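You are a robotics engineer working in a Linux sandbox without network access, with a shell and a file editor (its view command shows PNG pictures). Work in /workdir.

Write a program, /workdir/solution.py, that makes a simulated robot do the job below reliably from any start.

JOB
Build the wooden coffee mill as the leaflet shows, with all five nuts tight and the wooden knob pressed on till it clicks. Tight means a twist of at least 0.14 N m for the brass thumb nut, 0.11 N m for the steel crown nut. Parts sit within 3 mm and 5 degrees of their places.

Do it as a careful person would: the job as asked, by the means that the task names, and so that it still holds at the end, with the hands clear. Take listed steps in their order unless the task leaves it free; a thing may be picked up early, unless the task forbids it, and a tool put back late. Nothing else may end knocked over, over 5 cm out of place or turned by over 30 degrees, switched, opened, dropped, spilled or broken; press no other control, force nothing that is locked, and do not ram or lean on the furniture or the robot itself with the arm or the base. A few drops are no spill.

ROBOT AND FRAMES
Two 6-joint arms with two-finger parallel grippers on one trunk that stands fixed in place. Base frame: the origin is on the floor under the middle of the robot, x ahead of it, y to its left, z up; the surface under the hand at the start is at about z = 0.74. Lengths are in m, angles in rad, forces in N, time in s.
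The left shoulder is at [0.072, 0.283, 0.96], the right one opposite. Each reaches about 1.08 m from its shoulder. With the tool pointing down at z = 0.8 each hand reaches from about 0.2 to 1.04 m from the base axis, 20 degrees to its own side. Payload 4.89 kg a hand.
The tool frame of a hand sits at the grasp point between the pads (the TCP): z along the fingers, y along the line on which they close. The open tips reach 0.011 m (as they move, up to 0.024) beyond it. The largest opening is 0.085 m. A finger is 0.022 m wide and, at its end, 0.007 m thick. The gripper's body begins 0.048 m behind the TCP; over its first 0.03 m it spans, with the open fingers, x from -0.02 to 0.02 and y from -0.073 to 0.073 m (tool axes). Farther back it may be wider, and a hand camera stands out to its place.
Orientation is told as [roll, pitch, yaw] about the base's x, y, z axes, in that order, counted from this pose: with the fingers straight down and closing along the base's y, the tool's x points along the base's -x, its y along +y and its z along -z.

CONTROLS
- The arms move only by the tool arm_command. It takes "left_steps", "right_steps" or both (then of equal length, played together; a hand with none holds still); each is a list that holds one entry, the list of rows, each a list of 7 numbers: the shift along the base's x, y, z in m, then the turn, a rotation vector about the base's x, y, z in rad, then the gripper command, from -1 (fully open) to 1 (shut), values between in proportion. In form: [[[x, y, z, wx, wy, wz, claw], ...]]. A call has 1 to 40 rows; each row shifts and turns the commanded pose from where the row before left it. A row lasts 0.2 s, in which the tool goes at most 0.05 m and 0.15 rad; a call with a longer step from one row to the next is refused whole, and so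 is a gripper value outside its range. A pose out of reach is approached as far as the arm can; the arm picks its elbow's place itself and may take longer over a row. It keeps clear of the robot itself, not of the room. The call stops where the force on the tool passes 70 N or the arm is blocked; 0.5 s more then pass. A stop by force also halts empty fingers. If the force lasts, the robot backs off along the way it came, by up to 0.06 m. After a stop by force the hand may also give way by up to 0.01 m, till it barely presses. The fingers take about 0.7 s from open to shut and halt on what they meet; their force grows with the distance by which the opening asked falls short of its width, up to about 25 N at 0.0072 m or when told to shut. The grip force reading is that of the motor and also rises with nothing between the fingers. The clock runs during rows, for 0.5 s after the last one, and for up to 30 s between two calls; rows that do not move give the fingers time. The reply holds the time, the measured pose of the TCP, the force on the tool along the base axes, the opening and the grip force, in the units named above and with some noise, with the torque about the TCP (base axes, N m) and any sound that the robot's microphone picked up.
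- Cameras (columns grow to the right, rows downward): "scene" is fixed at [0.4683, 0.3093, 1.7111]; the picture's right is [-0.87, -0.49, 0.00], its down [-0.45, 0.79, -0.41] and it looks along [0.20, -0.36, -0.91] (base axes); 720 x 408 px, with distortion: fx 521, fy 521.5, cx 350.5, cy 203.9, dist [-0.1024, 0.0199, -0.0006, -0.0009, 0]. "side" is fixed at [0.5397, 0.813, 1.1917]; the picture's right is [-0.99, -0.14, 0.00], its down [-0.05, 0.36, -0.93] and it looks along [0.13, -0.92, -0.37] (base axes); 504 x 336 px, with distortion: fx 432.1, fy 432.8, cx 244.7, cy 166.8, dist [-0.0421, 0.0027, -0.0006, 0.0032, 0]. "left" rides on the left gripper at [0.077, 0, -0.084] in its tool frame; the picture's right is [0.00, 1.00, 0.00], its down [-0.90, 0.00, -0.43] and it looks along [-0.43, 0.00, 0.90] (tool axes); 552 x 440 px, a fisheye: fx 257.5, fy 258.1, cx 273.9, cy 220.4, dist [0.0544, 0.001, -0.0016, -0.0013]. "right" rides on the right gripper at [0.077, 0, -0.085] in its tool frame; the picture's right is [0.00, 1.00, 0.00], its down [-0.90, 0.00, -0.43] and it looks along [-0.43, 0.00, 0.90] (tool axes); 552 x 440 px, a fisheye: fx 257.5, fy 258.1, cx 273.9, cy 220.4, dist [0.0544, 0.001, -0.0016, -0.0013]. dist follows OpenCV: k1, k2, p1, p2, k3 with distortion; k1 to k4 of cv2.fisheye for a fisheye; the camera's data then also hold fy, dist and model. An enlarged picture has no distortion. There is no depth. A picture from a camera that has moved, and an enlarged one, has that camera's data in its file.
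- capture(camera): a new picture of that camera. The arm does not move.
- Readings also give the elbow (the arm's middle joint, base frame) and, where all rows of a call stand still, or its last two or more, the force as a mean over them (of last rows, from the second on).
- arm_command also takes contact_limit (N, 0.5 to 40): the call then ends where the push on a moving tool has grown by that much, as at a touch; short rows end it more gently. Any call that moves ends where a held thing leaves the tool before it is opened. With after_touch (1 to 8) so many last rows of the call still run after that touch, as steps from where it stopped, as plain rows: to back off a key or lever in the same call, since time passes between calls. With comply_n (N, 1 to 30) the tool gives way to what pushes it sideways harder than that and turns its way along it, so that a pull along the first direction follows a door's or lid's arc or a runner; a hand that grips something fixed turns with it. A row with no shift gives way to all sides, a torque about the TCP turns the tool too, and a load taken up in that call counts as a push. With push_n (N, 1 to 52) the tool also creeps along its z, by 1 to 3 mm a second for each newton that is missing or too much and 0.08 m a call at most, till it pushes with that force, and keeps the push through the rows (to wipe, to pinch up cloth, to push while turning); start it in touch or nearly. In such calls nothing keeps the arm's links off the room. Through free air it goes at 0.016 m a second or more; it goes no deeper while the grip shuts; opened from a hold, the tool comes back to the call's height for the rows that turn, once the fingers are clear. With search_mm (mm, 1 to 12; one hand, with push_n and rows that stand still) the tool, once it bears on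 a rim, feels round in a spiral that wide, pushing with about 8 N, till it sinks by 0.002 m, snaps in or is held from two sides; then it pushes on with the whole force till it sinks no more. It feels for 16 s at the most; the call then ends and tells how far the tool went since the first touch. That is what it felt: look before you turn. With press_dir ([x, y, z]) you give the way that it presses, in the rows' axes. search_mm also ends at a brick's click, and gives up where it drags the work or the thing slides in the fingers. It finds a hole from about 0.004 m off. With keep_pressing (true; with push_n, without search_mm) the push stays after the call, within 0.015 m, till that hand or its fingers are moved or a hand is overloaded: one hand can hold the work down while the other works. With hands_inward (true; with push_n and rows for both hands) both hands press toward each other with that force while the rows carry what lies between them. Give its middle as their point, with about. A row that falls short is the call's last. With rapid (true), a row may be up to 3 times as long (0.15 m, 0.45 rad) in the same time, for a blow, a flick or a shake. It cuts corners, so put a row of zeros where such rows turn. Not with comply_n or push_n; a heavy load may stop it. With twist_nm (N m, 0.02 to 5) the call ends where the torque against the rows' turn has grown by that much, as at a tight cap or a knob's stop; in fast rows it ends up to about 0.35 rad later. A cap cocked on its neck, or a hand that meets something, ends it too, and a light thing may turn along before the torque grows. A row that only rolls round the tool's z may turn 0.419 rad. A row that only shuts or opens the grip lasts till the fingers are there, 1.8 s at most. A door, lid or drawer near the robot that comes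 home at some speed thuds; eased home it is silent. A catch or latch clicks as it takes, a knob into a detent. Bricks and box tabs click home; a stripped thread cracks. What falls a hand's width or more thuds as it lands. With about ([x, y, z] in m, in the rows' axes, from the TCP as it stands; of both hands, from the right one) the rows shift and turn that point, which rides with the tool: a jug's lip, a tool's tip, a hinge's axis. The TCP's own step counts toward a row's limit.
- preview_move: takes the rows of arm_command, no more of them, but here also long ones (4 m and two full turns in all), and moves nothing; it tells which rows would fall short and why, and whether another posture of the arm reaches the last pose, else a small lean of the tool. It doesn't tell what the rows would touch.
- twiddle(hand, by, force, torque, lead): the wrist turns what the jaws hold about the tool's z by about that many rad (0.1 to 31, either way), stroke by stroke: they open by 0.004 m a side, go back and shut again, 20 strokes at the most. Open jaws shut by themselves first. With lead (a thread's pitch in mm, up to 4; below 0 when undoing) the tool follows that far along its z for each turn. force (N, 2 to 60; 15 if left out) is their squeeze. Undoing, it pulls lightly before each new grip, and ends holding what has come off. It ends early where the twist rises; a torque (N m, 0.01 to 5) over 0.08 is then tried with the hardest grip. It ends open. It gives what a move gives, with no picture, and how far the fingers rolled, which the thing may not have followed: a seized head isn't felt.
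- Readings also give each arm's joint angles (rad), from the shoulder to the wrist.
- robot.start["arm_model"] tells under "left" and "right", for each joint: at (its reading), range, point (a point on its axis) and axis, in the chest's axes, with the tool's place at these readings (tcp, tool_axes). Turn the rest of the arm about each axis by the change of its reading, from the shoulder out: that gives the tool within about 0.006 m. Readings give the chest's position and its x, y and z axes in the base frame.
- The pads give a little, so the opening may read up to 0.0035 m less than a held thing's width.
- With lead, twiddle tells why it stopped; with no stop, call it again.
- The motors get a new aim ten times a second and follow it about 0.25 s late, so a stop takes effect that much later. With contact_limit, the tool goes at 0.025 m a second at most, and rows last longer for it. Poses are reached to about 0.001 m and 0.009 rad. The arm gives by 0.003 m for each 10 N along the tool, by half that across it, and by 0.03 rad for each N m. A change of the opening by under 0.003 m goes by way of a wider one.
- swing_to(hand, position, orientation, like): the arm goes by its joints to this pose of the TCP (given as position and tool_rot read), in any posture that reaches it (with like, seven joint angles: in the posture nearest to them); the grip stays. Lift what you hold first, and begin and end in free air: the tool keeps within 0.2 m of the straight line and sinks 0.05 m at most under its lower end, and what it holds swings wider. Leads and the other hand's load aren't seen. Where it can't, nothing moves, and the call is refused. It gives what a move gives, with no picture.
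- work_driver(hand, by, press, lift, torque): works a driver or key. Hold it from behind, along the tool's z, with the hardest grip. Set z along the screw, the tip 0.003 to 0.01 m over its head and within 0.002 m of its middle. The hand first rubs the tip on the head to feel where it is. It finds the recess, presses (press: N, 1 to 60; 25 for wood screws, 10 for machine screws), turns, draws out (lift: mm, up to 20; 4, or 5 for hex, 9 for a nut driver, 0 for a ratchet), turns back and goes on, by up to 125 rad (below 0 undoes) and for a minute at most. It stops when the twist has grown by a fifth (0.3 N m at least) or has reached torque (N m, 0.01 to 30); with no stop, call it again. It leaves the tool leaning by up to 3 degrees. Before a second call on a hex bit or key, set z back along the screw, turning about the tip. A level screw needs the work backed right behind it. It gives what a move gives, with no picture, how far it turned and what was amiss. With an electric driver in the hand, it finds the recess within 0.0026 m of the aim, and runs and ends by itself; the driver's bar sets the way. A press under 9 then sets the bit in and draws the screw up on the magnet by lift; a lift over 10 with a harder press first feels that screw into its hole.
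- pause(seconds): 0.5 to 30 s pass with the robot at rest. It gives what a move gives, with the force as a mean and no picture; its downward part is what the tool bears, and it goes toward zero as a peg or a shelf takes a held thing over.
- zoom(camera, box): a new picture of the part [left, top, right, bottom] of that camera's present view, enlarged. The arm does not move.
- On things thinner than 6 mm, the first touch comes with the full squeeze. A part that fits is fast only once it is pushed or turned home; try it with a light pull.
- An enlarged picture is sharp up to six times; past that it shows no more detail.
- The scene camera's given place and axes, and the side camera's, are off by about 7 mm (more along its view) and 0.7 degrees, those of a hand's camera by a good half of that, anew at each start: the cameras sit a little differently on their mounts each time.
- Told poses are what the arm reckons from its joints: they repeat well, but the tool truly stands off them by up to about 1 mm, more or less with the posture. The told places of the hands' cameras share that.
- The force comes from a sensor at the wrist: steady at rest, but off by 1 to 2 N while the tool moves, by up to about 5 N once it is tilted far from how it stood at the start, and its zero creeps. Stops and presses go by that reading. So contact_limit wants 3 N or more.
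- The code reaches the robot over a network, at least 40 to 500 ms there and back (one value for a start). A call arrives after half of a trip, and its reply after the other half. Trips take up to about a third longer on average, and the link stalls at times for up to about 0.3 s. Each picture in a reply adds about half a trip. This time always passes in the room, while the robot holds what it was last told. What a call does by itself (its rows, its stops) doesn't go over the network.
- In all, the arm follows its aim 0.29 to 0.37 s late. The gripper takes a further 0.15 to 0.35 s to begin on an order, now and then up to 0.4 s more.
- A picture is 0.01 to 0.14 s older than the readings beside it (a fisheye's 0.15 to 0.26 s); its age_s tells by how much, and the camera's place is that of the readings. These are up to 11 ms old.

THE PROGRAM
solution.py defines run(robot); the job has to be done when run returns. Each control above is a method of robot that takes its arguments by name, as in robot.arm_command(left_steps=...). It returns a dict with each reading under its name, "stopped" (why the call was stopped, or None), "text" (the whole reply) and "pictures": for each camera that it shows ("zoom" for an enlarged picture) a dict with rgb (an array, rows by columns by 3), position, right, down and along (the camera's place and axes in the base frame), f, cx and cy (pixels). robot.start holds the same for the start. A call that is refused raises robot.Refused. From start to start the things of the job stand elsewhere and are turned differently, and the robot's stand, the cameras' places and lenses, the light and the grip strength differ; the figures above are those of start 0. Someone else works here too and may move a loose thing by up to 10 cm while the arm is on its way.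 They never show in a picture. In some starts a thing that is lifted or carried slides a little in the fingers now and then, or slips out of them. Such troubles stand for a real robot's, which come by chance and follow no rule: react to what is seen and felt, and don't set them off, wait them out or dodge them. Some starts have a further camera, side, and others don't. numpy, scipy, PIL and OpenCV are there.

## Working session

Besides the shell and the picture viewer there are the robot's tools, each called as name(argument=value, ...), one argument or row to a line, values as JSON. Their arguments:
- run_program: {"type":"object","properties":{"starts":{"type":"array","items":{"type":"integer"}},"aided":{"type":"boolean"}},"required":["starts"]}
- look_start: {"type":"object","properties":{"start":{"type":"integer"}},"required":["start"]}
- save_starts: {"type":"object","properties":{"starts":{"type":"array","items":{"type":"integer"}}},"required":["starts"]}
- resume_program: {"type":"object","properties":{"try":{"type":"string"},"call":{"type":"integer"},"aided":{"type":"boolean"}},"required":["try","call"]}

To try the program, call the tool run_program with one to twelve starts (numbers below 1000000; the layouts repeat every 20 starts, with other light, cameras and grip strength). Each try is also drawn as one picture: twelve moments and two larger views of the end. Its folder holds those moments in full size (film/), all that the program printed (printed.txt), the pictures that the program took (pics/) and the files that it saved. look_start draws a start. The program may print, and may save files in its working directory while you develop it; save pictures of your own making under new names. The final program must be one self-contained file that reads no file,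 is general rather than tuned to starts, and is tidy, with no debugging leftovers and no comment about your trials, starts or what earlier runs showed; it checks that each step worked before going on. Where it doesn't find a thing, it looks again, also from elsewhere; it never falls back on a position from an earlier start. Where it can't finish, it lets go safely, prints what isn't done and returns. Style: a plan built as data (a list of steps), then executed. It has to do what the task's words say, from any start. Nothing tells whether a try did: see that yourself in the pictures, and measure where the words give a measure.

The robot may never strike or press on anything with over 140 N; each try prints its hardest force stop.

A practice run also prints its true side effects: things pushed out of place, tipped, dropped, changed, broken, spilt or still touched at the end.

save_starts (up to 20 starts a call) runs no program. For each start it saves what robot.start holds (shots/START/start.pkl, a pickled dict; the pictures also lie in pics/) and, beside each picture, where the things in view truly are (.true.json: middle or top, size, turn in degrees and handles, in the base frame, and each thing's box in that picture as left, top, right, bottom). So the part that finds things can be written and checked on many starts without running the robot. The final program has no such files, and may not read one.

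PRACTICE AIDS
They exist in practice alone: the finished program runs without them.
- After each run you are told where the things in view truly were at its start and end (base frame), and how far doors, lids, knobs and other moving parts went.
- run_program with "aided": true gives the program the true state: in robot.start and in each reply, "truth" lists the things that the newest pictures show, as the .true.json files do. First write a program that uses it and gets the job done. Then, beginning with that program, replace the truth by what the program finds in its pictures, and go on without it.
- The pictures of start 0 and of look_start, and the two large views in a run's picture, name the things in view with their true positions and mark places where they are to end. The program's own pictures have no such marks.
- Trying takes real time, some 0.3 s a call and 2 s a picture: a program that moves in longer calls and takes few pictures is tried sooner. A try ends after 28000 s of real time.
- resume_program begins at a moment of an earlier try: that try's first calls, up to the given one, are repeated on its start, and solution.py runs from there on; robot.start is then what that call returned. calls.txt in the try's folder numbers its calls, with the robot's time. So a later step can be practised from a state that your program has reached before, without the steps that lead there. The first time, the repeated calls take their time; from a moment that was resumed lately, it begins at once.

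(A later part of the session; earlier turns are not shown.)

```bash
cd /workdir; cat dev/p6_steps.py
```

```text
# ---------------------------------------------------------------- how parts are handled

ANY_TURN = np.arange(-5, 7) * FULL / 12
LOOKING_HEIGHT = 0.13
OVERTRAVEL = 0.005
STROKE = 5.8
CRANK_PLAY = 0.065


@dataclass(frozen=True)
class Grip:
    """A part's width, the height of the fingertips over its underside, and the openings for taking and leaving it.

    holds lists the places (x, y, yaw) of the hand on the part, and leans how far it may lean back there.
    """
    width: float
    tips: float
    opening: float
    release: float
    holds: tuple = ((0.0, 0.0, 0.0),)
    leans: tuple = (0.0, 0.12, 0.2, 0.3, 0.4)

    def hand_poses(self, lean):
        along = Pose((0.0, 0.0, finger_length(self.width)))
        return [Pose.leaning((x, y, self.tips + 0.011 * math.sin(lean)), yaw, lean) * along for x, y, yaw in self.holds]


def rescue_grip(width, tips, x):
    opening = min(width + 0.014, WIDEST)
    return Grip(width, tips, opening, opening, ((x, 0.0, 0.0), (x, 0.0, HALF)), (0.0, 0.5))


RESCUES = {FLAT_PANEL: rescue_grip(0.0764, 0.001, -0.02), FLAT_RAIL: rescue_grip(0.0764, 0.001, -0.002),
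           LYING_NUT: rescue_grip(0.022, 0.002, -0.002), LYING_SPINDLE: rescue_grip(0.01, 0.001, -0.009),
           LYING_SPACER: rescue_grip(0.018, 0.0015, 0.0), LYING_KNOB: rescue_grip(0.0255, 0.003, -0.006)}


@dataclass(frozen=True)
class Fitting:
    """A part, its seat on the frame or on another part, and how far over the seat it first meets the mill.

    mark is what the part is aimed at; without one it is aimed by the posts. A part that is centred ends on the mill's axis,
    wherever its mark leans. One that is sideways points at the hand that is going to steady the crank. One that catches
    is held by its seat.
    """
    kind: Kind
    grip: Grip
    seat: Pose
    entry: float
    mark: Kind = None
    on: Kind = FRAME
    centred: bool = False
    sideways: bool = False
    catches: bool = False
    clicks: bool = False


@dataclass(frozen=True)
class Screwing:
    """How the nut that was put on last is tightened: its grip, the height at which it ends, and the torque."""
    grip: Grip
    mark: Kind
    height: float
    torque: float
    steadied: bool = False


@dataclass
class Load:
    """A thing in a hand, its pose in the hand's axes, and the shift that a picture shows when it has not slid."""
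    thing: Thing
    grip: Grip
    held: Pose
    bias: Pose

    @property
    def upright(self):
        return self.held * self.thing.kind.upright


def effort(hand, pose, rise):
    """How ill a pose, and the way up from it, suits an arm."""
    stretch, roll = max(hand.stretch(pose), hand.stretch(pose.shifted(z=rise))), abs(hand.roll(pose)) + 0.6 * (1 - pose.R[2, 2])
    joints, askew = hand.joints(pose), abs(rot_z(hand.heading(pose))[:, 1] @ pose.R[:, 2])
    if stretch > LONGEST_STRETCH or roll > WIDEST_ROLL or joints[:, 2].min() < TABLE + 0.11 or pose.R[2, 0] > 0.5:
        return math.inf
    failures = sum(flat(pose.p - other.p) < 0.04 and np.trace(pose.R.T @ other.R) > 2.85 for other in hand.shunned)
    return (6 * failures + 0.15 * roll + 8 * max(0.0, roll - 2.6) + 25 * max(0.0, stretch - 0.78)
            + 8 * max(0.0, -hand.sign * joints[0, 1] - 0.03) + 10 * max(0.0, askew - 0.7)
            + 40 * max(0.0, 0.3 - joints[:, 0].min()) + 30 * max(0.0, 0.35 - pose.R[2, 2]))


def crowding(reliefs, points):
    """How near points come to known things and, counting less, to clutter."""
    return sum(trust * weight * math.tanh(max(0.0, overlap(relief, points) + margin) / 0.01)
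               for trust, widened in zip((1.0, 0.5), reliefs) for relief, margin, weight in zip(widened, MARGINS, (12, 4, 1)))


def overhang(kind, held):
    """How far a camera has to go beyond a mark to see it past the part in its hand."""
    return max(0.0, -0.057 - held(kind.foot)[:, 0].min())


class Builder:
    """Both hands at the bench. Its steps raise a Mishap where their check fails."""

    def __init__(self, robot):
        self.robot, self.bench = robot, Bench()
        self.hands = [Hand(robot, "left"), Hand(robot, "right")]
        self.worker = self.wanted = self.astray = None
        self.surveys, self.views = 0, []

    # ---- getting about

    def clear_height(self, hand, poses):
        """The lowest height at which a hand and its load pass over everything in all of these poses."""
        known, clutter = self.bench.reliefs()
        relief = np.maximum(np.maximum(known[-1], clutter[-1]), TABLE + 0.012)
        load = hand.load.held(hand.load.thing.kind.foot) if hand.load else np.zeros((1, 3))
        return [pose.p[2] + overlap(relief, np.vstack([hand.body(pose, hand.opening), pose(load)])) + 0.018 for pose in poses]

    def travel(self, hand, goal):
        """Up, across at a clear height, and down."""
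        start = hand.aim
        z = max(start.p[2], goal.p[2])
        z = max(z, *self.clear_height(hand, hand.between(start.at_height(z), goal.at_height(z), np.linspace(0, 1, 40))))
        hand.move(start.at_height(z), goal.at_height(z), goal)

    def park(self, hand):
        if flat(hand.pose.p - hand.home.p) > 0.01 or abs(hand.pose.p[2] - hand.home.p[2]) > 0.01:
            self.travel(hand, hand.home)

    def other(self, hand):
        return self.hands[hand is self.hands[0]]

    def engage(self, hand):
        """Makes room for a hand to work."""
        self.park(self.other(hand))
        self.worker = hand

    def nearest_hand(self, point):
        return min(self.hands, key=lambda hand: flat(point - hand.base))

    def hover(self, hand, point, height, yaw, turns=(0.0,)):
        """Brings a camera over a point, as straight over it and as low as the reach and the things around allow."""
        wanted = [hand.camera_at(point + UP * height, yaw + turn) for turn in turns]
        heights = self.clear_height(hand, [hand.within_reach(pose) for pose in wanted])
        poses = [hand.within_reach(pose.at_height(max(pose.p[2], z))) for pose, z in zip(wanted, heights)]
        costs = [30 * flat(pose.p - ideal.p) + 8 * (pose.p[2] - ideal.p[2]) + 0.15 * abs(turn) + 50 * (abs(hand.roll(pose)) > WIDEST_ROLL)
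                 for pose, ideal, turn in zip(poses, wanted, turns)]
        self.travel(hand, poses[int(np.argmin(costs))])

    # ---- looking

    def survey(self):
        """Pictures the table tile by tile, each time from other places, and takes stock of it."""
        left, right = self.hands
        offset = np.array([-0.04, 0.08 * (-1) ** self.surveys, 0.0]) * (self.surveys > 0)
        self.surveys, self.views = self.surveys + 1, []
        rows = [(0.37, 0.39, 0.0), (0.63, 0.62, 0.0), (0.89, 0.72, 0.25)]
        for hand, y, tiles in ((left, 0.27, rows), (right, -0.03, rows), (right, -0.33, rows[::-1])):
            self.engage(hand)
            for x, camera_x, lean in tiles:
                self.travel(hand, hand.within_reach(hand.camera_at(offset + (camera_x, y, TABLE + 0.43), 0.0, lean)))
                self.views.append((hand, hand.look(padded((x, y, TABLE), 0.165))))
        self.take_stock()

    def take_stock(self):
        for hand, view in self.views:
            view.camera = view.hand_pose * hand.mount
            usual = np.median([other.table_warmth for owner, other in self.views if owner is hand])
            view.table_warmth = min(view.table_warmth, usual + 0.02)
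        self.bench.identify([view for _, view in self.views], self.astray)

    def calibrate(self, side):
        """Finds how a camera really sits on its hand, from pictures of one nut with the hand in many poses."""
        hand = next(hand for hand in self.hands if hand.side == side)
        nut = min(self.bench.all_loose(NUT),
                  key=lambda nut: flat(nut.pose.p - hand.base) + 3 * max(0.0, 0.15 - flat(nut.pose.p - self.bench.mill.pose.p)))
        self.engage(hand)
        heading, top, seen = hand.heading(Pose(nut.top)), nut.top, []
        for roll, x, y, z in ((2.5, 0, 0, 0), (1.3, 0, 0, 0.1), (1.3, 0, 0, 0), (0, 0, 0.06, 0), (0, -0.06, 0, 0), (0, 0, -0.06, 0),
                              (-1.3, 0, 0, 0), (-1.3, 0, 0, 0.1), (-2.5, 0, 0, 0)):
            self.hover(hand, top + rot_z(heading) @ (x, y, 0.0), 0.17 + z, heading + roll)
            view = hand.look(padded(top, 0.032))
            score, pose = locate(view, NUT, nut.pose, 0.016)
            if score < 0.5:
                self.bench.doubts.append((NUT, nut.pose.p))
                raise Mishap("the nut is not where it was seen")
            seen.append((view, view.project(pose.p + UP * NUT.height)))

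        def misses(change):
            point = top + (change[6], change[7], 0.0)
            for view, _ in seen:
                view.camera = view.hand_pose * hand.told_mount.nudged(change[:6])
            return np.concatenate([(view.project(point) - uv) / view.scale(point) / 0.0002 for view, uv in seen]
                                  + [change[:3] / 0.005, change[3:6] / 0.01])

        fit = least_squares(misses, np.zeros(8), x_scale=1e-3)
        if np.abs(fit.fun[:-6]).max() > 5:
            raise Mishap("the pictures of the nut do not agree")
        hand.mount = hand.told_mount.nudged(fit.x[:6])

    def measure(self, hand, thing, yaw):
        """Measures a loose thing from close above. Gives how like its kind it looks: 1 is just enough."""
        kind, guess = thing.kind, thing.pose
        reach, turn = (0.003, 0.0) if thing.base else (0.012 + 0.2 * kind.radius, kind.period / 2)
        along_slot = np.linspace(-0.2, 0.2, 5) * kind.radius if thing.base else [0.0]
        for _ in range(2):
            before = thing.pose
            self.hover(hand, thing.top, kind.distance, yaw, ANY_TURN)
            view = hand.look(padded(before(kind.outline.points), reach + along_slot[-1] + 0.006))
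            score, pose = max((locate(view, kind, before * Pose((x, 0.0, 0.0)), reach, turn) for x in along_slot), key=FIRST)
            likeness = score / (kind.least_score * 0.8 ** self.bench.doubted(kind, guess))
            if likeness < 1:
                self.bench.doubts.append((kind, guess.p))
                break
            thing.put(kind.right_way_round(view, pose))
            if flat(pose.p - before.p) < 0.005:
                break
        return likeness

    def examine(self, hand, thing, yaw):
        """Measures a loose thing, and makes sure that it is what the survey took it for."""
        if self.measure(hand, thing, yaw) < 1:
            raise Mishap(f"the {thing.kind.name} is not where it was seen")

    def seek(self, part):
        """Looks closely at the places where a part that is astray may lie, and settles on the one that is most like it."""
        views, seen = [view for _, view in self.views], []
        for thing in self.bench.suspects(views, part, [part] + [look for look in RESCUES if look.part is part]):
            hand = self.nearest_hand(thing.pose.p)
            self.engage(hand)
            trust = 0.7 ** self.bench.doubted(thing.kind, thing.pose) * (0.8 if thing.base else 1.0)
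            seen.append((trust * self.measure(hand, thing, hand.pose.yaw), thing))
            if seen[-1][0] > 1.45:
                break
        likeness, thing = max(seen, key=FIRST, default=(0.0, None))
        if likeness < 0.8:
            raise Mishap(f"the {part.name} is not to be found")
        self.bench.loose.insert(0, thing)
        self.bench.map_clutter(views)

    def find_front(self):
        """Turns the frame's axes so that its white label is at the front."""
        mill = self.bench.mill
        hand = self.nearest_hand(mill.pose.p)
        self.engage(hand)
        self.examine(hand, mill, hand.heading(mill.pose))
        contrasts = []
        for side in (mill.pose, mill.pose.turned(HALF)):
            self.hover(hand, side((0.0, -0.11, 0.0)), 0.2, hand.pose.yaw, ANY_TURN)
            strip = side(LABEL_STRIP)
            contrasts.append(label_contrast(hand.look(padded(strip[::25, ::140], 0.01)), strip))
        if max(contrasts) < 0.08 + 2 * max(0.0, min(contrasts)):
            raise Mishap("the frame's label is not to be made out")
        mill.put(mill.pose.turned(HALF * int(np.argmax(contrasts))))

    def sight(self, hand, thing, mark, yaw):
        """Measures the mill, and then the mark under a thing's place, from straight above. Gives the pose that the mark asks for."""
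        mill = self.bench.mill
        if mark:
            focus = thing.pose.at_height(TABLE + mark.height).p
            near = np.abs(mill.pose(DECK.points) - focus)[:, :2].max(1) < 0.085
            landmark, turn = Kind("mill", DECK.only(near), FULL), 0.0
        else:
            landmark, turn = POSTS, round(wrap(yaw - mill.pose.yaw) / QUARTER) * QUARTER
            focus = mill.pose.turned(turn)((-STUD_SPAN, 0.0, POSTS.height))
        ahead = overhang(hand.load.thing.kind, hand.load.held) if hand.load else 0.0
        self.hover(hand, focus + rot_z(yaw) @ (ahead, 0.0, 0.0), LOOKING_HEIGHT, yaw)
        view = hand.look(padded(mill.pose.turned(turn)(landmark.outline.points), 0.014))
        score, pose = locate(view, landmark, mill.pose.turned(turn), 0.012, 0.15)
        if score < 0.28:
            raise Mishap("the mill is not where it was seen")
        mill.put(pose.turned(-turn))
        if not mark:
            return thing.pose
        guess, reach = thing.pose.at_height(TABLE), 0.005 if thing.base is mill else 0.014
        view = hand.look(padded(guess(mark.outline.points), reach + 0.006))
        score, pose = locate(view, mark, guess, reach, mark.period / 2)
        if score < 0.16:
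            raise Mishap(f"the {mark.name} is not to be seen")
        return pose.at_height(thing.pose.p[2])

    # ---- taking and mounting

    def seat_of(self, fitting):
        seat = self.bench.first(fitting.on).pose * fitting.seat
        return Pose.level(seat.p, self.other(self.nearest_hand(seat.p)).sign * QUARTER) if fitting.sideways else seat

    def choose(self, thing, grip, seats, rise):
        """The hand, its pose on a thing, the thing's axes and the seat that need least effort and leave most room."""
        kind, reliefs = thing.kind, self.bench.reliefs((thing, thing.base))

        def taking(hand, hold, pose):
            return effort(hand, pose * hold, 0.05) + crowding(reliefs, hand.body(pose * hold, grip.opening))

        def leaving(hand, hold, seat):
            cost = effort(hand, seat * hold, rise)
            if kind.part is not kind and cost < math.inf:
                cost += crowding(reliefs, hand.body(seat * hold, grip.opening)) + 2 * flat(seat.p - thing.pose.p)
                if seat.R[2, 2] > 0.99:
                    cost += 14 + taking(hand, grip.hand_poses(grip.leans[-1])[0], seat)
            return cost

        options = []
        for hand, lean in itertools.product(self.hands, grip.leans):
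            for hold in grip.hand_poses(lean):
                take, pose = min(((taking(hand, hold, pose), pose) for pose in kind.alike(thing.pose)), key=FIRST)
                cost = take + 2 * (lean > 0) + 8 * lean + 40 * overhang(kind, hold.inverse()) + 0.4 * (hand is not self.worker)
< truncated lines 313-326 >
... in filter(None, (thing.base, thing)):
                    self.examine(hand, each, (pose * hold).yaw)
                measured_by.append(hand)
            elif not fallen or (hand.reaches(pose * hold) and hand.reaches(seat * hold)):
                break
        else:
            raise Mishap(f"the {thing.kind.name} is out of reach")
        thing.put(pose)
        hand.set_opening(grip.opening)
        self.reach_down(hand, pose * hold, max(thing.top[2] + 0.003, TABLE + 0.04), 0.025 if fallen else 0.002)
        hand.set_opening(0.0)
        if not hand.holds(grip.width):
            hand.set_opening(grip.opening)
            self.bench.doubts.append((thing.kind, thing.pose.p))
            raise Mishap(f"the fingers did not close on the {thing.kind.name}")
        seen, due = hand.pose.inverse() * pose, hold.inverse()
        pitch = math.atan2(seen.R[0, 2], seen.R[2, 2]) - math.atan2(due.R[0, 2], due.R[2, 2])
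        held = Pose((seen.p[0], due.p[1], seen.p[2]), rot_vec([0.0, pitch, 0.0]) @ due.R)
        bias, support = self.glance(hand, thing.kind, held)
        if support > 0.65 and abs(bias.p[2]) > 0.0035 and not fallen:
            hand.set_opening(grip.opening)
            raise Mishap(f"the {thing.kind.name} was gripped off its middle")
        hand.load = Load(thing, grip, held, bias if support > 0.45 else Pose())
        self.bench.loose.remove(thing)
        hand.move(hand.aim.shifted(z=0.025), step=0.01)
        self.check_load(hand)
        return hand, seat

    def set_down(self, hand, pose):
        """Lowers the thing in a hand by feel until it rests, near a pose, and leaves it."""
        goal = pose * hand.load.held.inverse()
        self.travel(hand, goal.shifted(z=0.045))
        hand.settle(goal.shifted(z=0.03), hand.load.held.p[None], 0.0005)
        hand.feel((0.0, 0.0, -0.03 - OVERTRAVEL), 4, 0.002)
        self.let_go(hand)

    def stand_up(self, thing):
        """Sets a fallen part on its foot in a clear place; or moves it there as it lies, if the hand has no room to lean."""
        kind, places = thing.kind, [Pose.level(point, yaw) for point in self.bench.clearings(thing) for yaw in ANY_TURN]
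        if not places:
            raise Mishap(f"there is no room to stand the {kind.name} up")
        seats = [place * kind.raised for place in places] + [place for place in places if abs(place.yaw) < 1.1]
        hand, seat = self.take(thing, RESCUES[kind], seats, 0.05)
        self.set_down(hand, seat)
        standing = seat * kind.upright
        self.bench.loose.insert(0, Thing(kind, seat) if seat.R[2, 2] > 0.99 else Thing(kind.part, Pose.level(standing.p, standing.yaw)))

    def fetch(self, fitting):
        """Takes a part up, after seeking and righting it if need be. Gives the hand that holds it and the part as it is to sit."""
        part, base = fitting.kind, self.bench.first(fitting.on)
        if self.astray is part:
            self.seek(part)
        elif self.wanted is fitting:
            self.astray = part
        self.wanted = fitting
        for _ in range(3):
            thing = self.bench.all_loose(part)[0]
            if not thing.kind.raised:
                seats = [seat * thing.kind.upright.inverse() for seat in part.alike(self.seat_of(fitting))]
                hand, seat = self.take(thing, RESCUES.get(thing.kind, fitting.grip), seats, fitting.entry + 0.015)
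                return hand, Thing(part, base.pose.inverse() * seat * thing.kind.upright, base)
            self.stand_up(thing)
        raise Mishap(f"the {part.name} cannot be stood up")

    def reach_down(self, hand, goal, top, leeway=0.002):
        """Brings open fingers down to a pose, by feel from where anything is near. They may stop short by the leeway."""
        over = goal.at_height(min(top + finger_length(hand.opening) + 0.005, goal.p[2] + 0.045))
        self.travel(hand, over.at_height(max(over.p[2], self.clear_height(hand, [goal])[0] - 0.01)))
        if hand.aim.p[2] < over.p[2] + 0.006 or not hand.feel(UP * (over.p[2] - hand.aim.p[2]), 4, 0.005):
            hand.settle(over, np.zeros((1, 3)), 0.0006)
            if not hand.feel(UP * (goal.p[2] - hand.aim.p[2]), 4, 0.005):
                return
        if hand.pose.p[2] > goal.p[2] + leeway:
            hand.shunned.append(goal)
            raise Mishap("the fingers came down on something")
        hand.move(hand.aim.shifted(z=0.001))

    def glance(self, hand, kind, held):
        """How a picture shows a part shifted from its pose in the hand, and the share of its edges that bear this out."""
        outline = kind.fine.placed(held)
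        view = hand.look(padded(hand.pose(np.vstack([outline.points, outline.points - UP * 0.008])), 0.008))
        view.camera = hand.mount
        return track(view, outline)

    def follow_load(self, hand):
        """Makes up for a part that has slid down or tipped, both from where it is due and from where it was seen at first."""
        self.check_load(hand)
        load = hand.load
        shift, support = self.glance(hand, load.thing.kind, load.held)

        def extent(change):
            return max(-change.p[2] / 0.0013, abs(change.R[0, 2]) / 0.04)

        slide = min(shift, shift * load.bias.inverse(), key=extent)
        if support > 0.5 and extent(slide) > 1:
            load.held = slide * load.held

    def check_load(self, hand):
        if not hand.holds(hand.load.grip.width):
            raise Mishap(f"the {hand.load.thing.kind.name} has slipped from the fingers")

    def mount(self, fitting):
        hand, thing = self.fetch(fitting)
        for attempt in range(3):
            try:
                mouth = self.sight(hand, thing, fitting.mark, (thing.pose * hand.load.upright.inverse()).yaw)
                if not fitting.centred:
                    thing.put(mouth)
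                self.follow_load(hand)
                if self.lower(hand, fitting, mouth, thing.pose, groping=attempt > 0):
                    break
            except Mishap:
                if not self.regain(hand, thing):
                    raise
            hand.move(hand.aim.at_height((thing.pose * hand.load.upright.inverse()).p[2] + fitting.entry + 0.01), step=0.01)
        else:
            raise Mishap(f"the {fitting.kind.name} does not go into its seat")
        self.bench.mounted.append(thing)
        self.astray = None
        self.let_go(hand)

    def lower(self, hand, fitting, mouth, seat, groping):
        """Lowers the part in a hand through the mouth into its seat. Tells whether it got there."""
        held = hand.load.upright
        above, goal = mouth.shifted(z=fitting.entry + 0.003) * held.inverse(), seat * held.inverse()
        self.travel(hand, above.shifted(z=0.01))
        hand.settle(above, held(ring(0.0 if fitting.mark else STUD_SPAN, 0.0, 4)), 0.00035)
        weight = hand.weigh() if fitting.catches else None
        self.check_load(hand)
        way, heard = goal.p - above.p - UP * OVERTRAVEL, ""

        def seated():
            return "snap" in heard if fitting.clicks else hand.pose.p[2] - goal.p[2] < min(0.003, 0.55 * fitting.entry)

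        for limit in (4, 6):
            touched = hand.feel(way * (goal.p[2] - OVERTRAVEL - hand.aim.p[2]) / way[2], limit, 0.002)
            heard += hand.reply["text"]
            self.check_load(hand)
            if not touched and not fitting.clicks:
                raise Mishap(f"the {fitting.kind.name} meets no seat")
            if seated():
                break
        if groping and not seated():
            hand.send([STILL] * 2, push_n=6, search_mm=3, press_dir=[0.0, 0.0, -1.0])
            heard += hand.reply["text"]
            self.check_load(hand)
        return seated() or fitting.catches and self.caught(hand, weight)

    def caught(self, hand, weight):
        """Pulls lightly at a part of some weight. If the mill comes along, the part is fast, and all is eased down again."""
        fast = hand.feel(UP * 0.011, 3, 0.002) or hand.weigh() > weight + 1.0
        if fast:
            hand.feel(-UP * (0.011 + OVERTRAVEL), 4, 0.002)
        return fast

    def regain(self, hand, thing):
        """Feels in the seat for a part that has left the fingers right over it. Tells whether it is held again."""
        goal, grip = thing.pose * hand.load.upright.inverse(), hand.load.grip
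        hand.send([STILL] * 3)
        if hand.holds(grip.width) or flat(hand.pose.p - goal.p) > 0.008:
            return False
        hand.move(hand.aim.at_height(max(hand.aim.p[2], goal.p[2] + 0.02)), step=0.01)
        hand.set_opening(grip.opening)
        hand.move(goal.at_height(hand.aim.p[2]))
        hand.feel((0.0, 0.0, goal.p[2] - hand.aim.p[2]), 4, 0.005)
        hand.set_opening(0.0)
        if not hand.holds(grip.width):
            hand.set_opening(grip.opening)
        return hand.holds(grip.width)

    def let_go(self, hand):
        hand.set_opening(hand.load.grip.release)
        hand.load = None
        hand.move(hand.aim.shifted(z=0.03), step=0.012)

    # ---- tightening

    def tighten(self, screwing):
        """Spins the last nut down with a light grip until it seats, and then draws it to its torque."""
        nut, grip = self.bench.mounted[-1], screwing.grip
        if screwing.steadied:
            hand = self.hands[int(self.bench.first(CRANK).pose.R[1, 0] > 0)]
        else:
            hand = min(self.hands, key=lambda hand: flat(nut.pose.p - hand.base) + 0.1 * (hand is not self.worker))
        self.reach_down(hand, self.sight_nut(hand, nut, screwing), nut.top[2])
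        if screwing.steadied:
            self.steady_crank(self.other(hand))
        self.spin_down(hand, nut, grip)
        for _ in range(2):
            hand.read(self.robot.twiddle(hand=hand.side, by=2, force=15, torque=screwing.torque, lead=1.0))
            hand.aim, hand.claw = hand.pose, 1 - 2 * hand.opening / WIDEST
            if "rose to the torque" in (hand.reply["stopped"] or ""):
                break
        else:
            raise Mishap(f"the {nut.kind.name} does not come tight")
        if screwing.steadied:
            hand.set_opening(grip.width - 0.004)
            hand.spin(0.23, twist_nm=0.05)
            hand.set_opening(grip.opening)
            self.withdraw(self.other(hand))
        hand.move(hand.aim.shifted(z=0.03), step=0.015)

    def sight_nut(self, hand, nut, screwing):
        """Measures a nut on its thread, and the crank if that is under it. Gives the hand's pose for turning the nut."""
        self.engage(hand)
        hand.set_opening(screwing.grip.opening)
        heading = hand.heading(nut.pose)
        axis = Pose.level(self.sight(hand, nut, screwing.mark, heading).p, heading).at_height(TABLE + screwing.height)
        if screwing.steadied:
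            crank = self.bench.first(CRANK)
            view = hand.look(padded(crank.pose(ring(CRANK.radius, 0.006)), 0.004))
            score, pose = locate(view, CRANK_ARM, crank.pose, 0.004, HALF)
            if score < 0.25:
                raise Mishap("the crank is not to be seen")
            crank.put(Pose.level(crank.pose.p, pose.yaw))
        return axis * screwing.grip.hand_poses(0.0)[0]

    def spin_down(self, hand, nut, grip):
        """Strokes of nearly a whole turn. A nut that sticks before its thread is used up is eased back first."""
        axis = hand.aim
        for _ in range(13):
            hand.spin(STROKE / 2 - hand.roll(hand.pose))
            hand.set_opening(grip.width - 0.0045)
            angle, stuck = hand.spin(-STROKE, twist_nm=0.06)
            nut.screwed -= angle
            if stuck and nut.screwed < 28:
                nut.screwed -= hand.spin(min(1.5, -angle))[0]
                stuck = False
            hand.set_opening(grip.release)
            hand.move(axis.turned(hand.aim.yaw - axis.yaw))
            if stuck:
                return
        raise Mishap(f"the {nut.kind.name} does not run down its thread")

    def steady_crank(self, hand):
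        """Puts two fingers loosely astride the crank's arm, from beyond its end, so that the spindle cannot spin."""
        crank = self.bench.first(CRANK).pose
        goal = Pose.leaning(crank((0.055, 0.0, 0.0)), crank.yaw + HALF, 0.96) * Pose((0.0, 0.0, finger_length(0.02)))
        hand.set_opening(0.024)
        self.travel(hand, goal * Pose((0.0, 0.0, 0.14)))
        hand.move(goal * Pose((0.0, 0.0, 0.05)), step=0.03)
        if hand.feel(goal.p - hand.aim.p, 4, 0.005) and np.linalg.norm(goal.p - hand.pose.p) > 0.004:
            raise Mishap("the fingers did not get round the crank")
        hand.set_opening(0.016)

    def withdraw(self, hand):
        """Eases a hand open, draws it out along its fingers and parks it."""
        hand.set_opening(hand.opening + 0.008)
        hand.move(hand.aim * Pose((0.0, 0.0, 0.03)), step=0.015)
        hand.move(hand.aim * Pose((0.0, 0.0, 0.11 * (hand.pose.R[2, 2] < 0.8))))
        self.park(hand)

    # ---- finishing

    def turn_crank(self, screwing):
        """Turns the spindle by its crown nut till the crank points as in the leaflet, and back to the middle of their play."""
        mill, crank, crown = (self.bench.first(kind) for kind in (FRAME, CRANK, CROWN))
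        hand = min(self.hands, key=lambda hand: flat(mill.pose.p - hand.base) + 0.1 * (hand is not self.worker))
        for attempt in range(4):
            hold = self.sight_nut(hand, crown, screwing)
            angle = wrap(mill.pose.yaw - crank.pose.yaw)
            if attempt and abs(angle) < 0.05:
                return
            play = math.copysign(CRANK_PLAY, angle)
            self.reach_down(hand, hold, crown.top[2])
            hand.spin(-angle / 2 - hand.roll(hand.pose))
            hand.set_opening(screwing.grip.width - 0.0045)
            hand.move(hand.aim.shifted(*(mill.pose((-0.0004, 0.0, 0.0)) - hold.p)[:2]))
            blocked = any(hand.spin(turn, twist_nm=0.07)[1] for turn in (-2 * play, angle + 3 * play, -play))
            hand.set_opening(screwing.grip.release)
            hand.move(hand.aim.shifted(z=0.03), step=0.015)
            if blocked:
                raise Mishap("the crank does not turn freely")
            crank.put(crank.pose.turned(angle))
        raise Mishap("the crank does not stay where it is turned")

    def stand_clear(self):
        for hand in self.hands:
            self.park(hand)

    def free_hands(self):
        """Leaves both hands empty and parked, whatever they were doing. A part that is still held goes back where it was."""
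        for hand in sorted(self.hands, key=lambda hand: hand.pose.R[2, 2]):
            if hand.load and hand.holds(hand.load.grip.width):
                self.set_down(hand, hand.load.thing.pose)
            if hand.load:
                self.astray, hand.load = hand.load.thing.kind.part, None
            if hand.pose.p[2] < hand.home.p[2] - 0.05:
                self.withdraw(hand)
        self.stand_clear()
```

```bash
cd /workdir; sed -n 305,335p dev/p6_steps.py; cat dev/p0_head.py dev/p2_hand.py
```

```text
                    cost += 14 + taking(hand, grip.hand_poses(grip.leans[-1])[0], seat)
            return cost

        options = []
        for hand, lean in itertools.product(self.hands, grip.leans):
            for hold in grip.hand_poses(lean):
                take, pose = min(((taking(hand, hold, pose), pose) for pose in kind.alike(thing.pose)), key=FIRST)
                cost = take + 2 * (lean > 0) + 8 * lean + 40 * overhang(kind, hold.inverse()) + 0.4 * (hand is not self.worker)
                options += [(cost + leaving(hand, hold, seat), hand, hold, pose, seat) for seat in seats]
        cost, *choice = min(options, key=FIRST)
        if cost == math.inf:
            raise Mishap(f"the {kind.name} is out of reach")
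        return choice

    def take(self, thing, grip, seats, rise):
        """Takes a thing up for one of the seats. Gives the hand that holds it, and that seat."""
        measured_by, fallen = [], thing.kind.part is not thing.kind
        for _ in range(12):
            hand, hold, pose, seat = self.choose(thing, grip, seats, rise)
            self.engage(hand)
            if hand not in measured_by:
                for each in filter(None, (thing.base, thing)):
                    self.examine(hand, each, (pose * hold).yaw)
                measured_by.append(hand)
            elif not fallen or (hand.reaches(pose * hold) and hand.reaches(seat * hold)):
                break
        else:
            raise Mishap(f"the {thing.kind.name} is out of reach")
        thing.put(pose)
        hand.set_opening(grip.opening)
        self.reach_down(hand, pose * hold, max(thing.top[2] + 0.003, TABLE + 0.04), 0.025 if fallen else 0.002)
"""Builds the wooden coffee mill of the leaflet.

The hand cameras survey the table and are calibrated on a thumb nut. Each part is then looked at from close above,
gripped, carried over the mill, whose marks are measured by the same hand, and lowered into its seat by feel.
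PLAN, at the end of the file, lists the steps; run works through them and tries a step again when it goes wrong.
"""
import functools
import itertools
import math
import operator
from dataclasses import dataclass

import cv2
import numpy as np
from scipy import fft
from scipy.optimize import least_squares
from scipy.spatial.transform import Rotation

TABLE = 0.74
QUARTER, HALF, FULL = math.pi / 2, math.pi, 2 * math.pi
FIRST = operator.itemgetter(0)


class Mishap(Exception):
    """Something was not as the step expected it."""




# ---------------------------------------------------------------- the hands

STILL = np.zeros(6)
WIDEST = 0.085
LONGEST_STRETCH = 0.811
WIDEST_ROLL = 2.95
WRIST = (0.0, 0.0, 0.242)
JOINT_SHELL = np.vstack([ring(0.065, -0.02), ring(0.04, -0.06, 8)])


def fisheye_pixels(lens, local):
    """Where points, given in the camera's axes, lie in its plain picture."""
    radius = np.hypot(local[:, 0], local[:, 1]) + 1e-9
    angle = np.arctan2(radius, local[:, 2])
    bent = angle * (1 + sum(k * angle ** (2 * i + 2) for i, k in enumerate(lens["dist"])))
    return local[:, :2] * (bent / radius)[:, None] * (lens["f"], lens["fy"]) + (lens["cx"], lens["cy"])


def finger_length(opening):
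    """How far the fingertips stand beyond the grasp point at an opening."""
    return 0.011 + 0.057 * (math.cos(math.asin(opening / 0.114 - 0.103)) - 0.7668)


@functools.lru_cache(maxsize=None)
def hand_shell(opening):
    """Points on the underside of the fingers, the palm and the camera."""
    half, tips = opening / 2, -finger_length(opening)
    profile = [(0.011, half, 0.0), (0.011, half + 0.007, 0.0), (0.011, half + 0.013, 0.025), (0.018, half + 0.02, 0.038),
               (0.02, min(half + 0.033, 0.073), 0.046), (0.02, 0.06, 0.06), (0.02, 0.073, 0.075), (0.02, 0.0, 0.06)]
    fingers = [(x * wide, side * y, tips + z) for wide, y, z in profile for x in (-1, -0.33, 0.33, 1) for side in (-1, 1)]
    camera = [(x, y, 0.066) for x in np.linspace(-0.1, -0.03, 7) for y in np.linspace(-0.025, 0.025, 5)]
    return np.vstack([fingers, camera, ring(0.032, 0.08, 16), ring(0.044, 0.1, 24), ring(0.07, 0.17, 32)])


class Hand:
    """One arm with its gripper and camera. Its pose has x away from the camera, y along the grip and z up the wrist."""

    def __init__(self, robot, side):
        self.robot, self.side = robot, side
        self.sign = 1 if side == "left" else -1
        self.base = np.add(robot.start["chest position"], robot.start["arm_model"][side]["point"][0])
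        self.home = Pose.level((0.45, self.sign * 0.46, 1.08))
        self.claw, self.load, self.shunned = -1.0, None, []
        self.read(robot.start)
        self.aim = self.pose
        self.lens = robot.start["pictures"][side]
        self.told_mount = self.mount = self.pose.inverse() * camera_pose(self.lens)

    def read(self, reply):
        side = self.side
        self.reply = reply
        self.pose = Pose(reply[side + "_position"], Rotation.from_euler("xyz", reply[side + "_tool_rot"]).as_matrix())
        self.opening = reply[side + "_opening"]

    def heading(self, pose):
        """The direction of the plane in which the arm bends."""
        wrist = pose(WRIST) - self.base
        return math.atan2(wrist[1], wrist[0]) + self.sign * math.asin(0.1333 / max(flat(wrist), 0.14))

    def joints(self, pose):
        """The middles of the wrist's joints, from the hand to the end of the forearm."""
        across = rot_z(self.heading(pose))[:, 1]
        forward = np.cross(across, pose.R[:, 2])
        return np.cumsum([pose(WRIST), -0.0997 * forward / np.linalg.norm(forward), self.sign * 0.1333 * across], axis=0)

    def stretch(self, pose):
        return np.linalg.norm(self.joints(pose)[2] - self.base)

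    def body(self, pose, opening):
        """Points on the underside of the hand and the wrist."""
        return np.vstack([pose(hand_shell(round(opening, 3))), *(self.joints(pose)[:, None] + JOINT_SHELL)])

    def roll(self, pose):
        """How far the wrist is turned out of the middle of its range."""
        return wrap(pose.yaw - self.heading(pose))

    def within_reach(self, pose):
        """The pose, drawn toward the shoulder at the same height as far as the arm needs it."""
        for _ in range(3):
            excess = self.stretch(pose) - LONGEST_STRETCH
            if excess <= 0:
                break
            outward = (pose.p - self.base) * (1, 1, 0)
            pose = pose.shifted(*(-1.05 * excess * outward / flat(outward)))
        return pose

    def camera_at(self, point, yaw=0.0, lean=0.0):
        """The hand's pose that brings its camera to a point."""
        return Pose.leaning(point, yaw, lean) * Pose(-self.mount.p)

    def between(self, start, end, shares):
        """Poses on the straight way from start to end. Turns about the vertical never pass the wrist's stop."""
        yaws = [self.heading(pose) + self.roll(pose) for pose in (start, end)]
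        leans = [Rotation.from_matrix(rot_z(-pose.yaw) @ pose.R).as_rotvec() for pose in (start, end)]
        return [self.within_reach(Pose(start.p + s * (end.p - start.p),
                                       rot_z(yaws[0] + s * (yaws[1] - yaws[0])) @ rot_vec(leans[0] + s * (leans[1] - leans[0]))))
                for s in shares]

    def rows_through(self, poses, step):
        """Rows that ease from pose to pose and come to rest at each."""
        rows, here = [], self.aim
        for pose in poses:
            way = [here] + self.between(here, pose, np.linspace(0.125, 1.0, 8))
            legs = np.array([a.twist_to(b) for a, b in zip(way, way[1:])])
            length = 8 * max(np.linalg.norm(legs[:, :3], axis=1).max() / step, np.linalg.norm(legs[:, 3:], axis=1).max() / 0.14)
            if length < 0.005:
                continue
            weights = np.r_[0.5, np.ones(math.ceil(length) - 1), 0.5] if length > 0.6 else np.ones(1)
            way = [here] + self.between(here, pose, np.cumsum(weights) / weights.sum())
            rows += [a.twist_to(b) for a, b in zip(way, way[1:])] + [STILL]
            here = way[-1]
        return rows

    def reaches(self, pose):
        """Asks the robot whether the arm gets down to a pose. If it does not, the pose is shunned."""
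        way = [self.aim]
        for goal in (self.aim.shifted(z=0.1), pose.shifted(z=0.2), pose):
            way += self.between(way[-1], goal, np.linspace(0.125, 1.0, 8))
        rows = [[*map(float, a.twist_to(b)), self.claw] for a, b in zip(way, way[1:])]
        if "fall short" in self.robot.preview_move(**{self.side + "_steps": [rows]})["text"]:
            self.shunned.append(pose)
            return False
        return True

    def send(self, rows, **options):
        """Plays rows of [shift, turn] with the present claw. Gives the reason why they were stopped, if they were."""
        for first in range(0, len(rows), 40):
            part = [[float(value) for value in row] + [self.claw] for row in rows[first:first + 40]]
            self.read(self.robot.arm_command(**{self.side + "_steps": [part]}, **options))
            for row in part:
                self.aim = self.aim.nudged(np.array(row[:6]))
            stop = self.reply["stopped"] or ("out of reach" if "out of reach" in self.reply["text"] else None)
            if stop or "push_n" in options:
                self.aim = self.pose
                return stop
        return None

    def move(self, *poses, step=0.045):
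        stop = self.send(self.rows_through(poses, step))
        if stop:
            raise Mishap(f"the {self.side} hand was stopped: {stop}")
        error = self.aim.twist_to(self.pose)
        self.aim = self.aim.nudged(error * (np.abs(error) > np.repeat((0.0011, 0.008), 3)))

    def feel(self, shift, limit, step):
        """Goes straight by a shift until it is pushed back with limit (N). Tells whether it was stopped."""
        count = max(1, math.ceil(np.linalg.norm(shift) / step))
        return bool(self.send([np.r_[np.divide(shift, count), 0.0, 0.0, 0.0]] * count + [STILL], contact_limit=limit))

    def settle(self, goal, points, tolerance):
        """Works points that ride with the hand (in its axes) exactly over their places, against the play of the joints."""
        self.move(goal)
        for attempt in range(8):
            misses = (goal(points) - self.pose(points)) * (1, 1, 0)
            if np.linalg.norm(misses, axis=1).max() < tolerance * (1 + 0.12 * attempt):
                break
            aim = self.aim.nudged(0.5 * np.r_[misses.mean(0), 0.0, 0.0, wrap(goal.yaw - self.pose.yaw)])
            self.move(aim.nudged(np.r_[rot_z(2.4 * attempt) @ (0.003, 0.0, 0.0), 0.0, 0.0, 0.012 * (-1) ** attempt]), aim)

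    def spin(self, angle, **options):
        """Rolls the wrist about the tool's own axis. Gives the angle that it went and whether the twist ended it."""
        before, count = self.roll(self.pose), max(1, math.ceil(abs(angle) / 0.41))
        stop = self.send([np.r_[0.0, 0.0, 0.0, self.aim.R[:, 2] * angle / count]] * count + [STILL], **options)
        return self.roll(self.pose) - before, "torque" in (stop or "")

    def set_opening(self, opening):
        claw = float(np.clip(1 - 2 * opening / WIDEST, -1, 1))
        if abs(claw - self.claw) > 1e-6:
            self.claw = claw
            self.send([STILL])

    def weigh(self):
        """The downward force on the hand at rest."""
        self.send([STILL] * 5)
        return -self.reply.get(self.side + "_mean force", self.reply[self.side + "_contact_force"])[2]

    def holds(self, width):
        return width - 0.004 < self.opening < width + 0.0025

    def look(self, points):
        """An enlarged picture that holds the points."""
        uv = fisheye_pixels(self.lens, (self.pose * self.mount).inverse()(np.asarray(points, float)))
        rows, columns = self.lens["rgb"].shape[:2]
        low = np.clip(np.floor(uv.min(0)), 0, (columns - 25, rows - 25))
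        high = np.clip(np.ceil(uv.max(0)), low + 24, (columns - 1, rows - 1))
        reply = self.robot.zoom(camera=self.side, box=[int(v) for v in (*low, *high)])
        return View(reply["pictures"]["zoom"], self.pose, self.mount)
```

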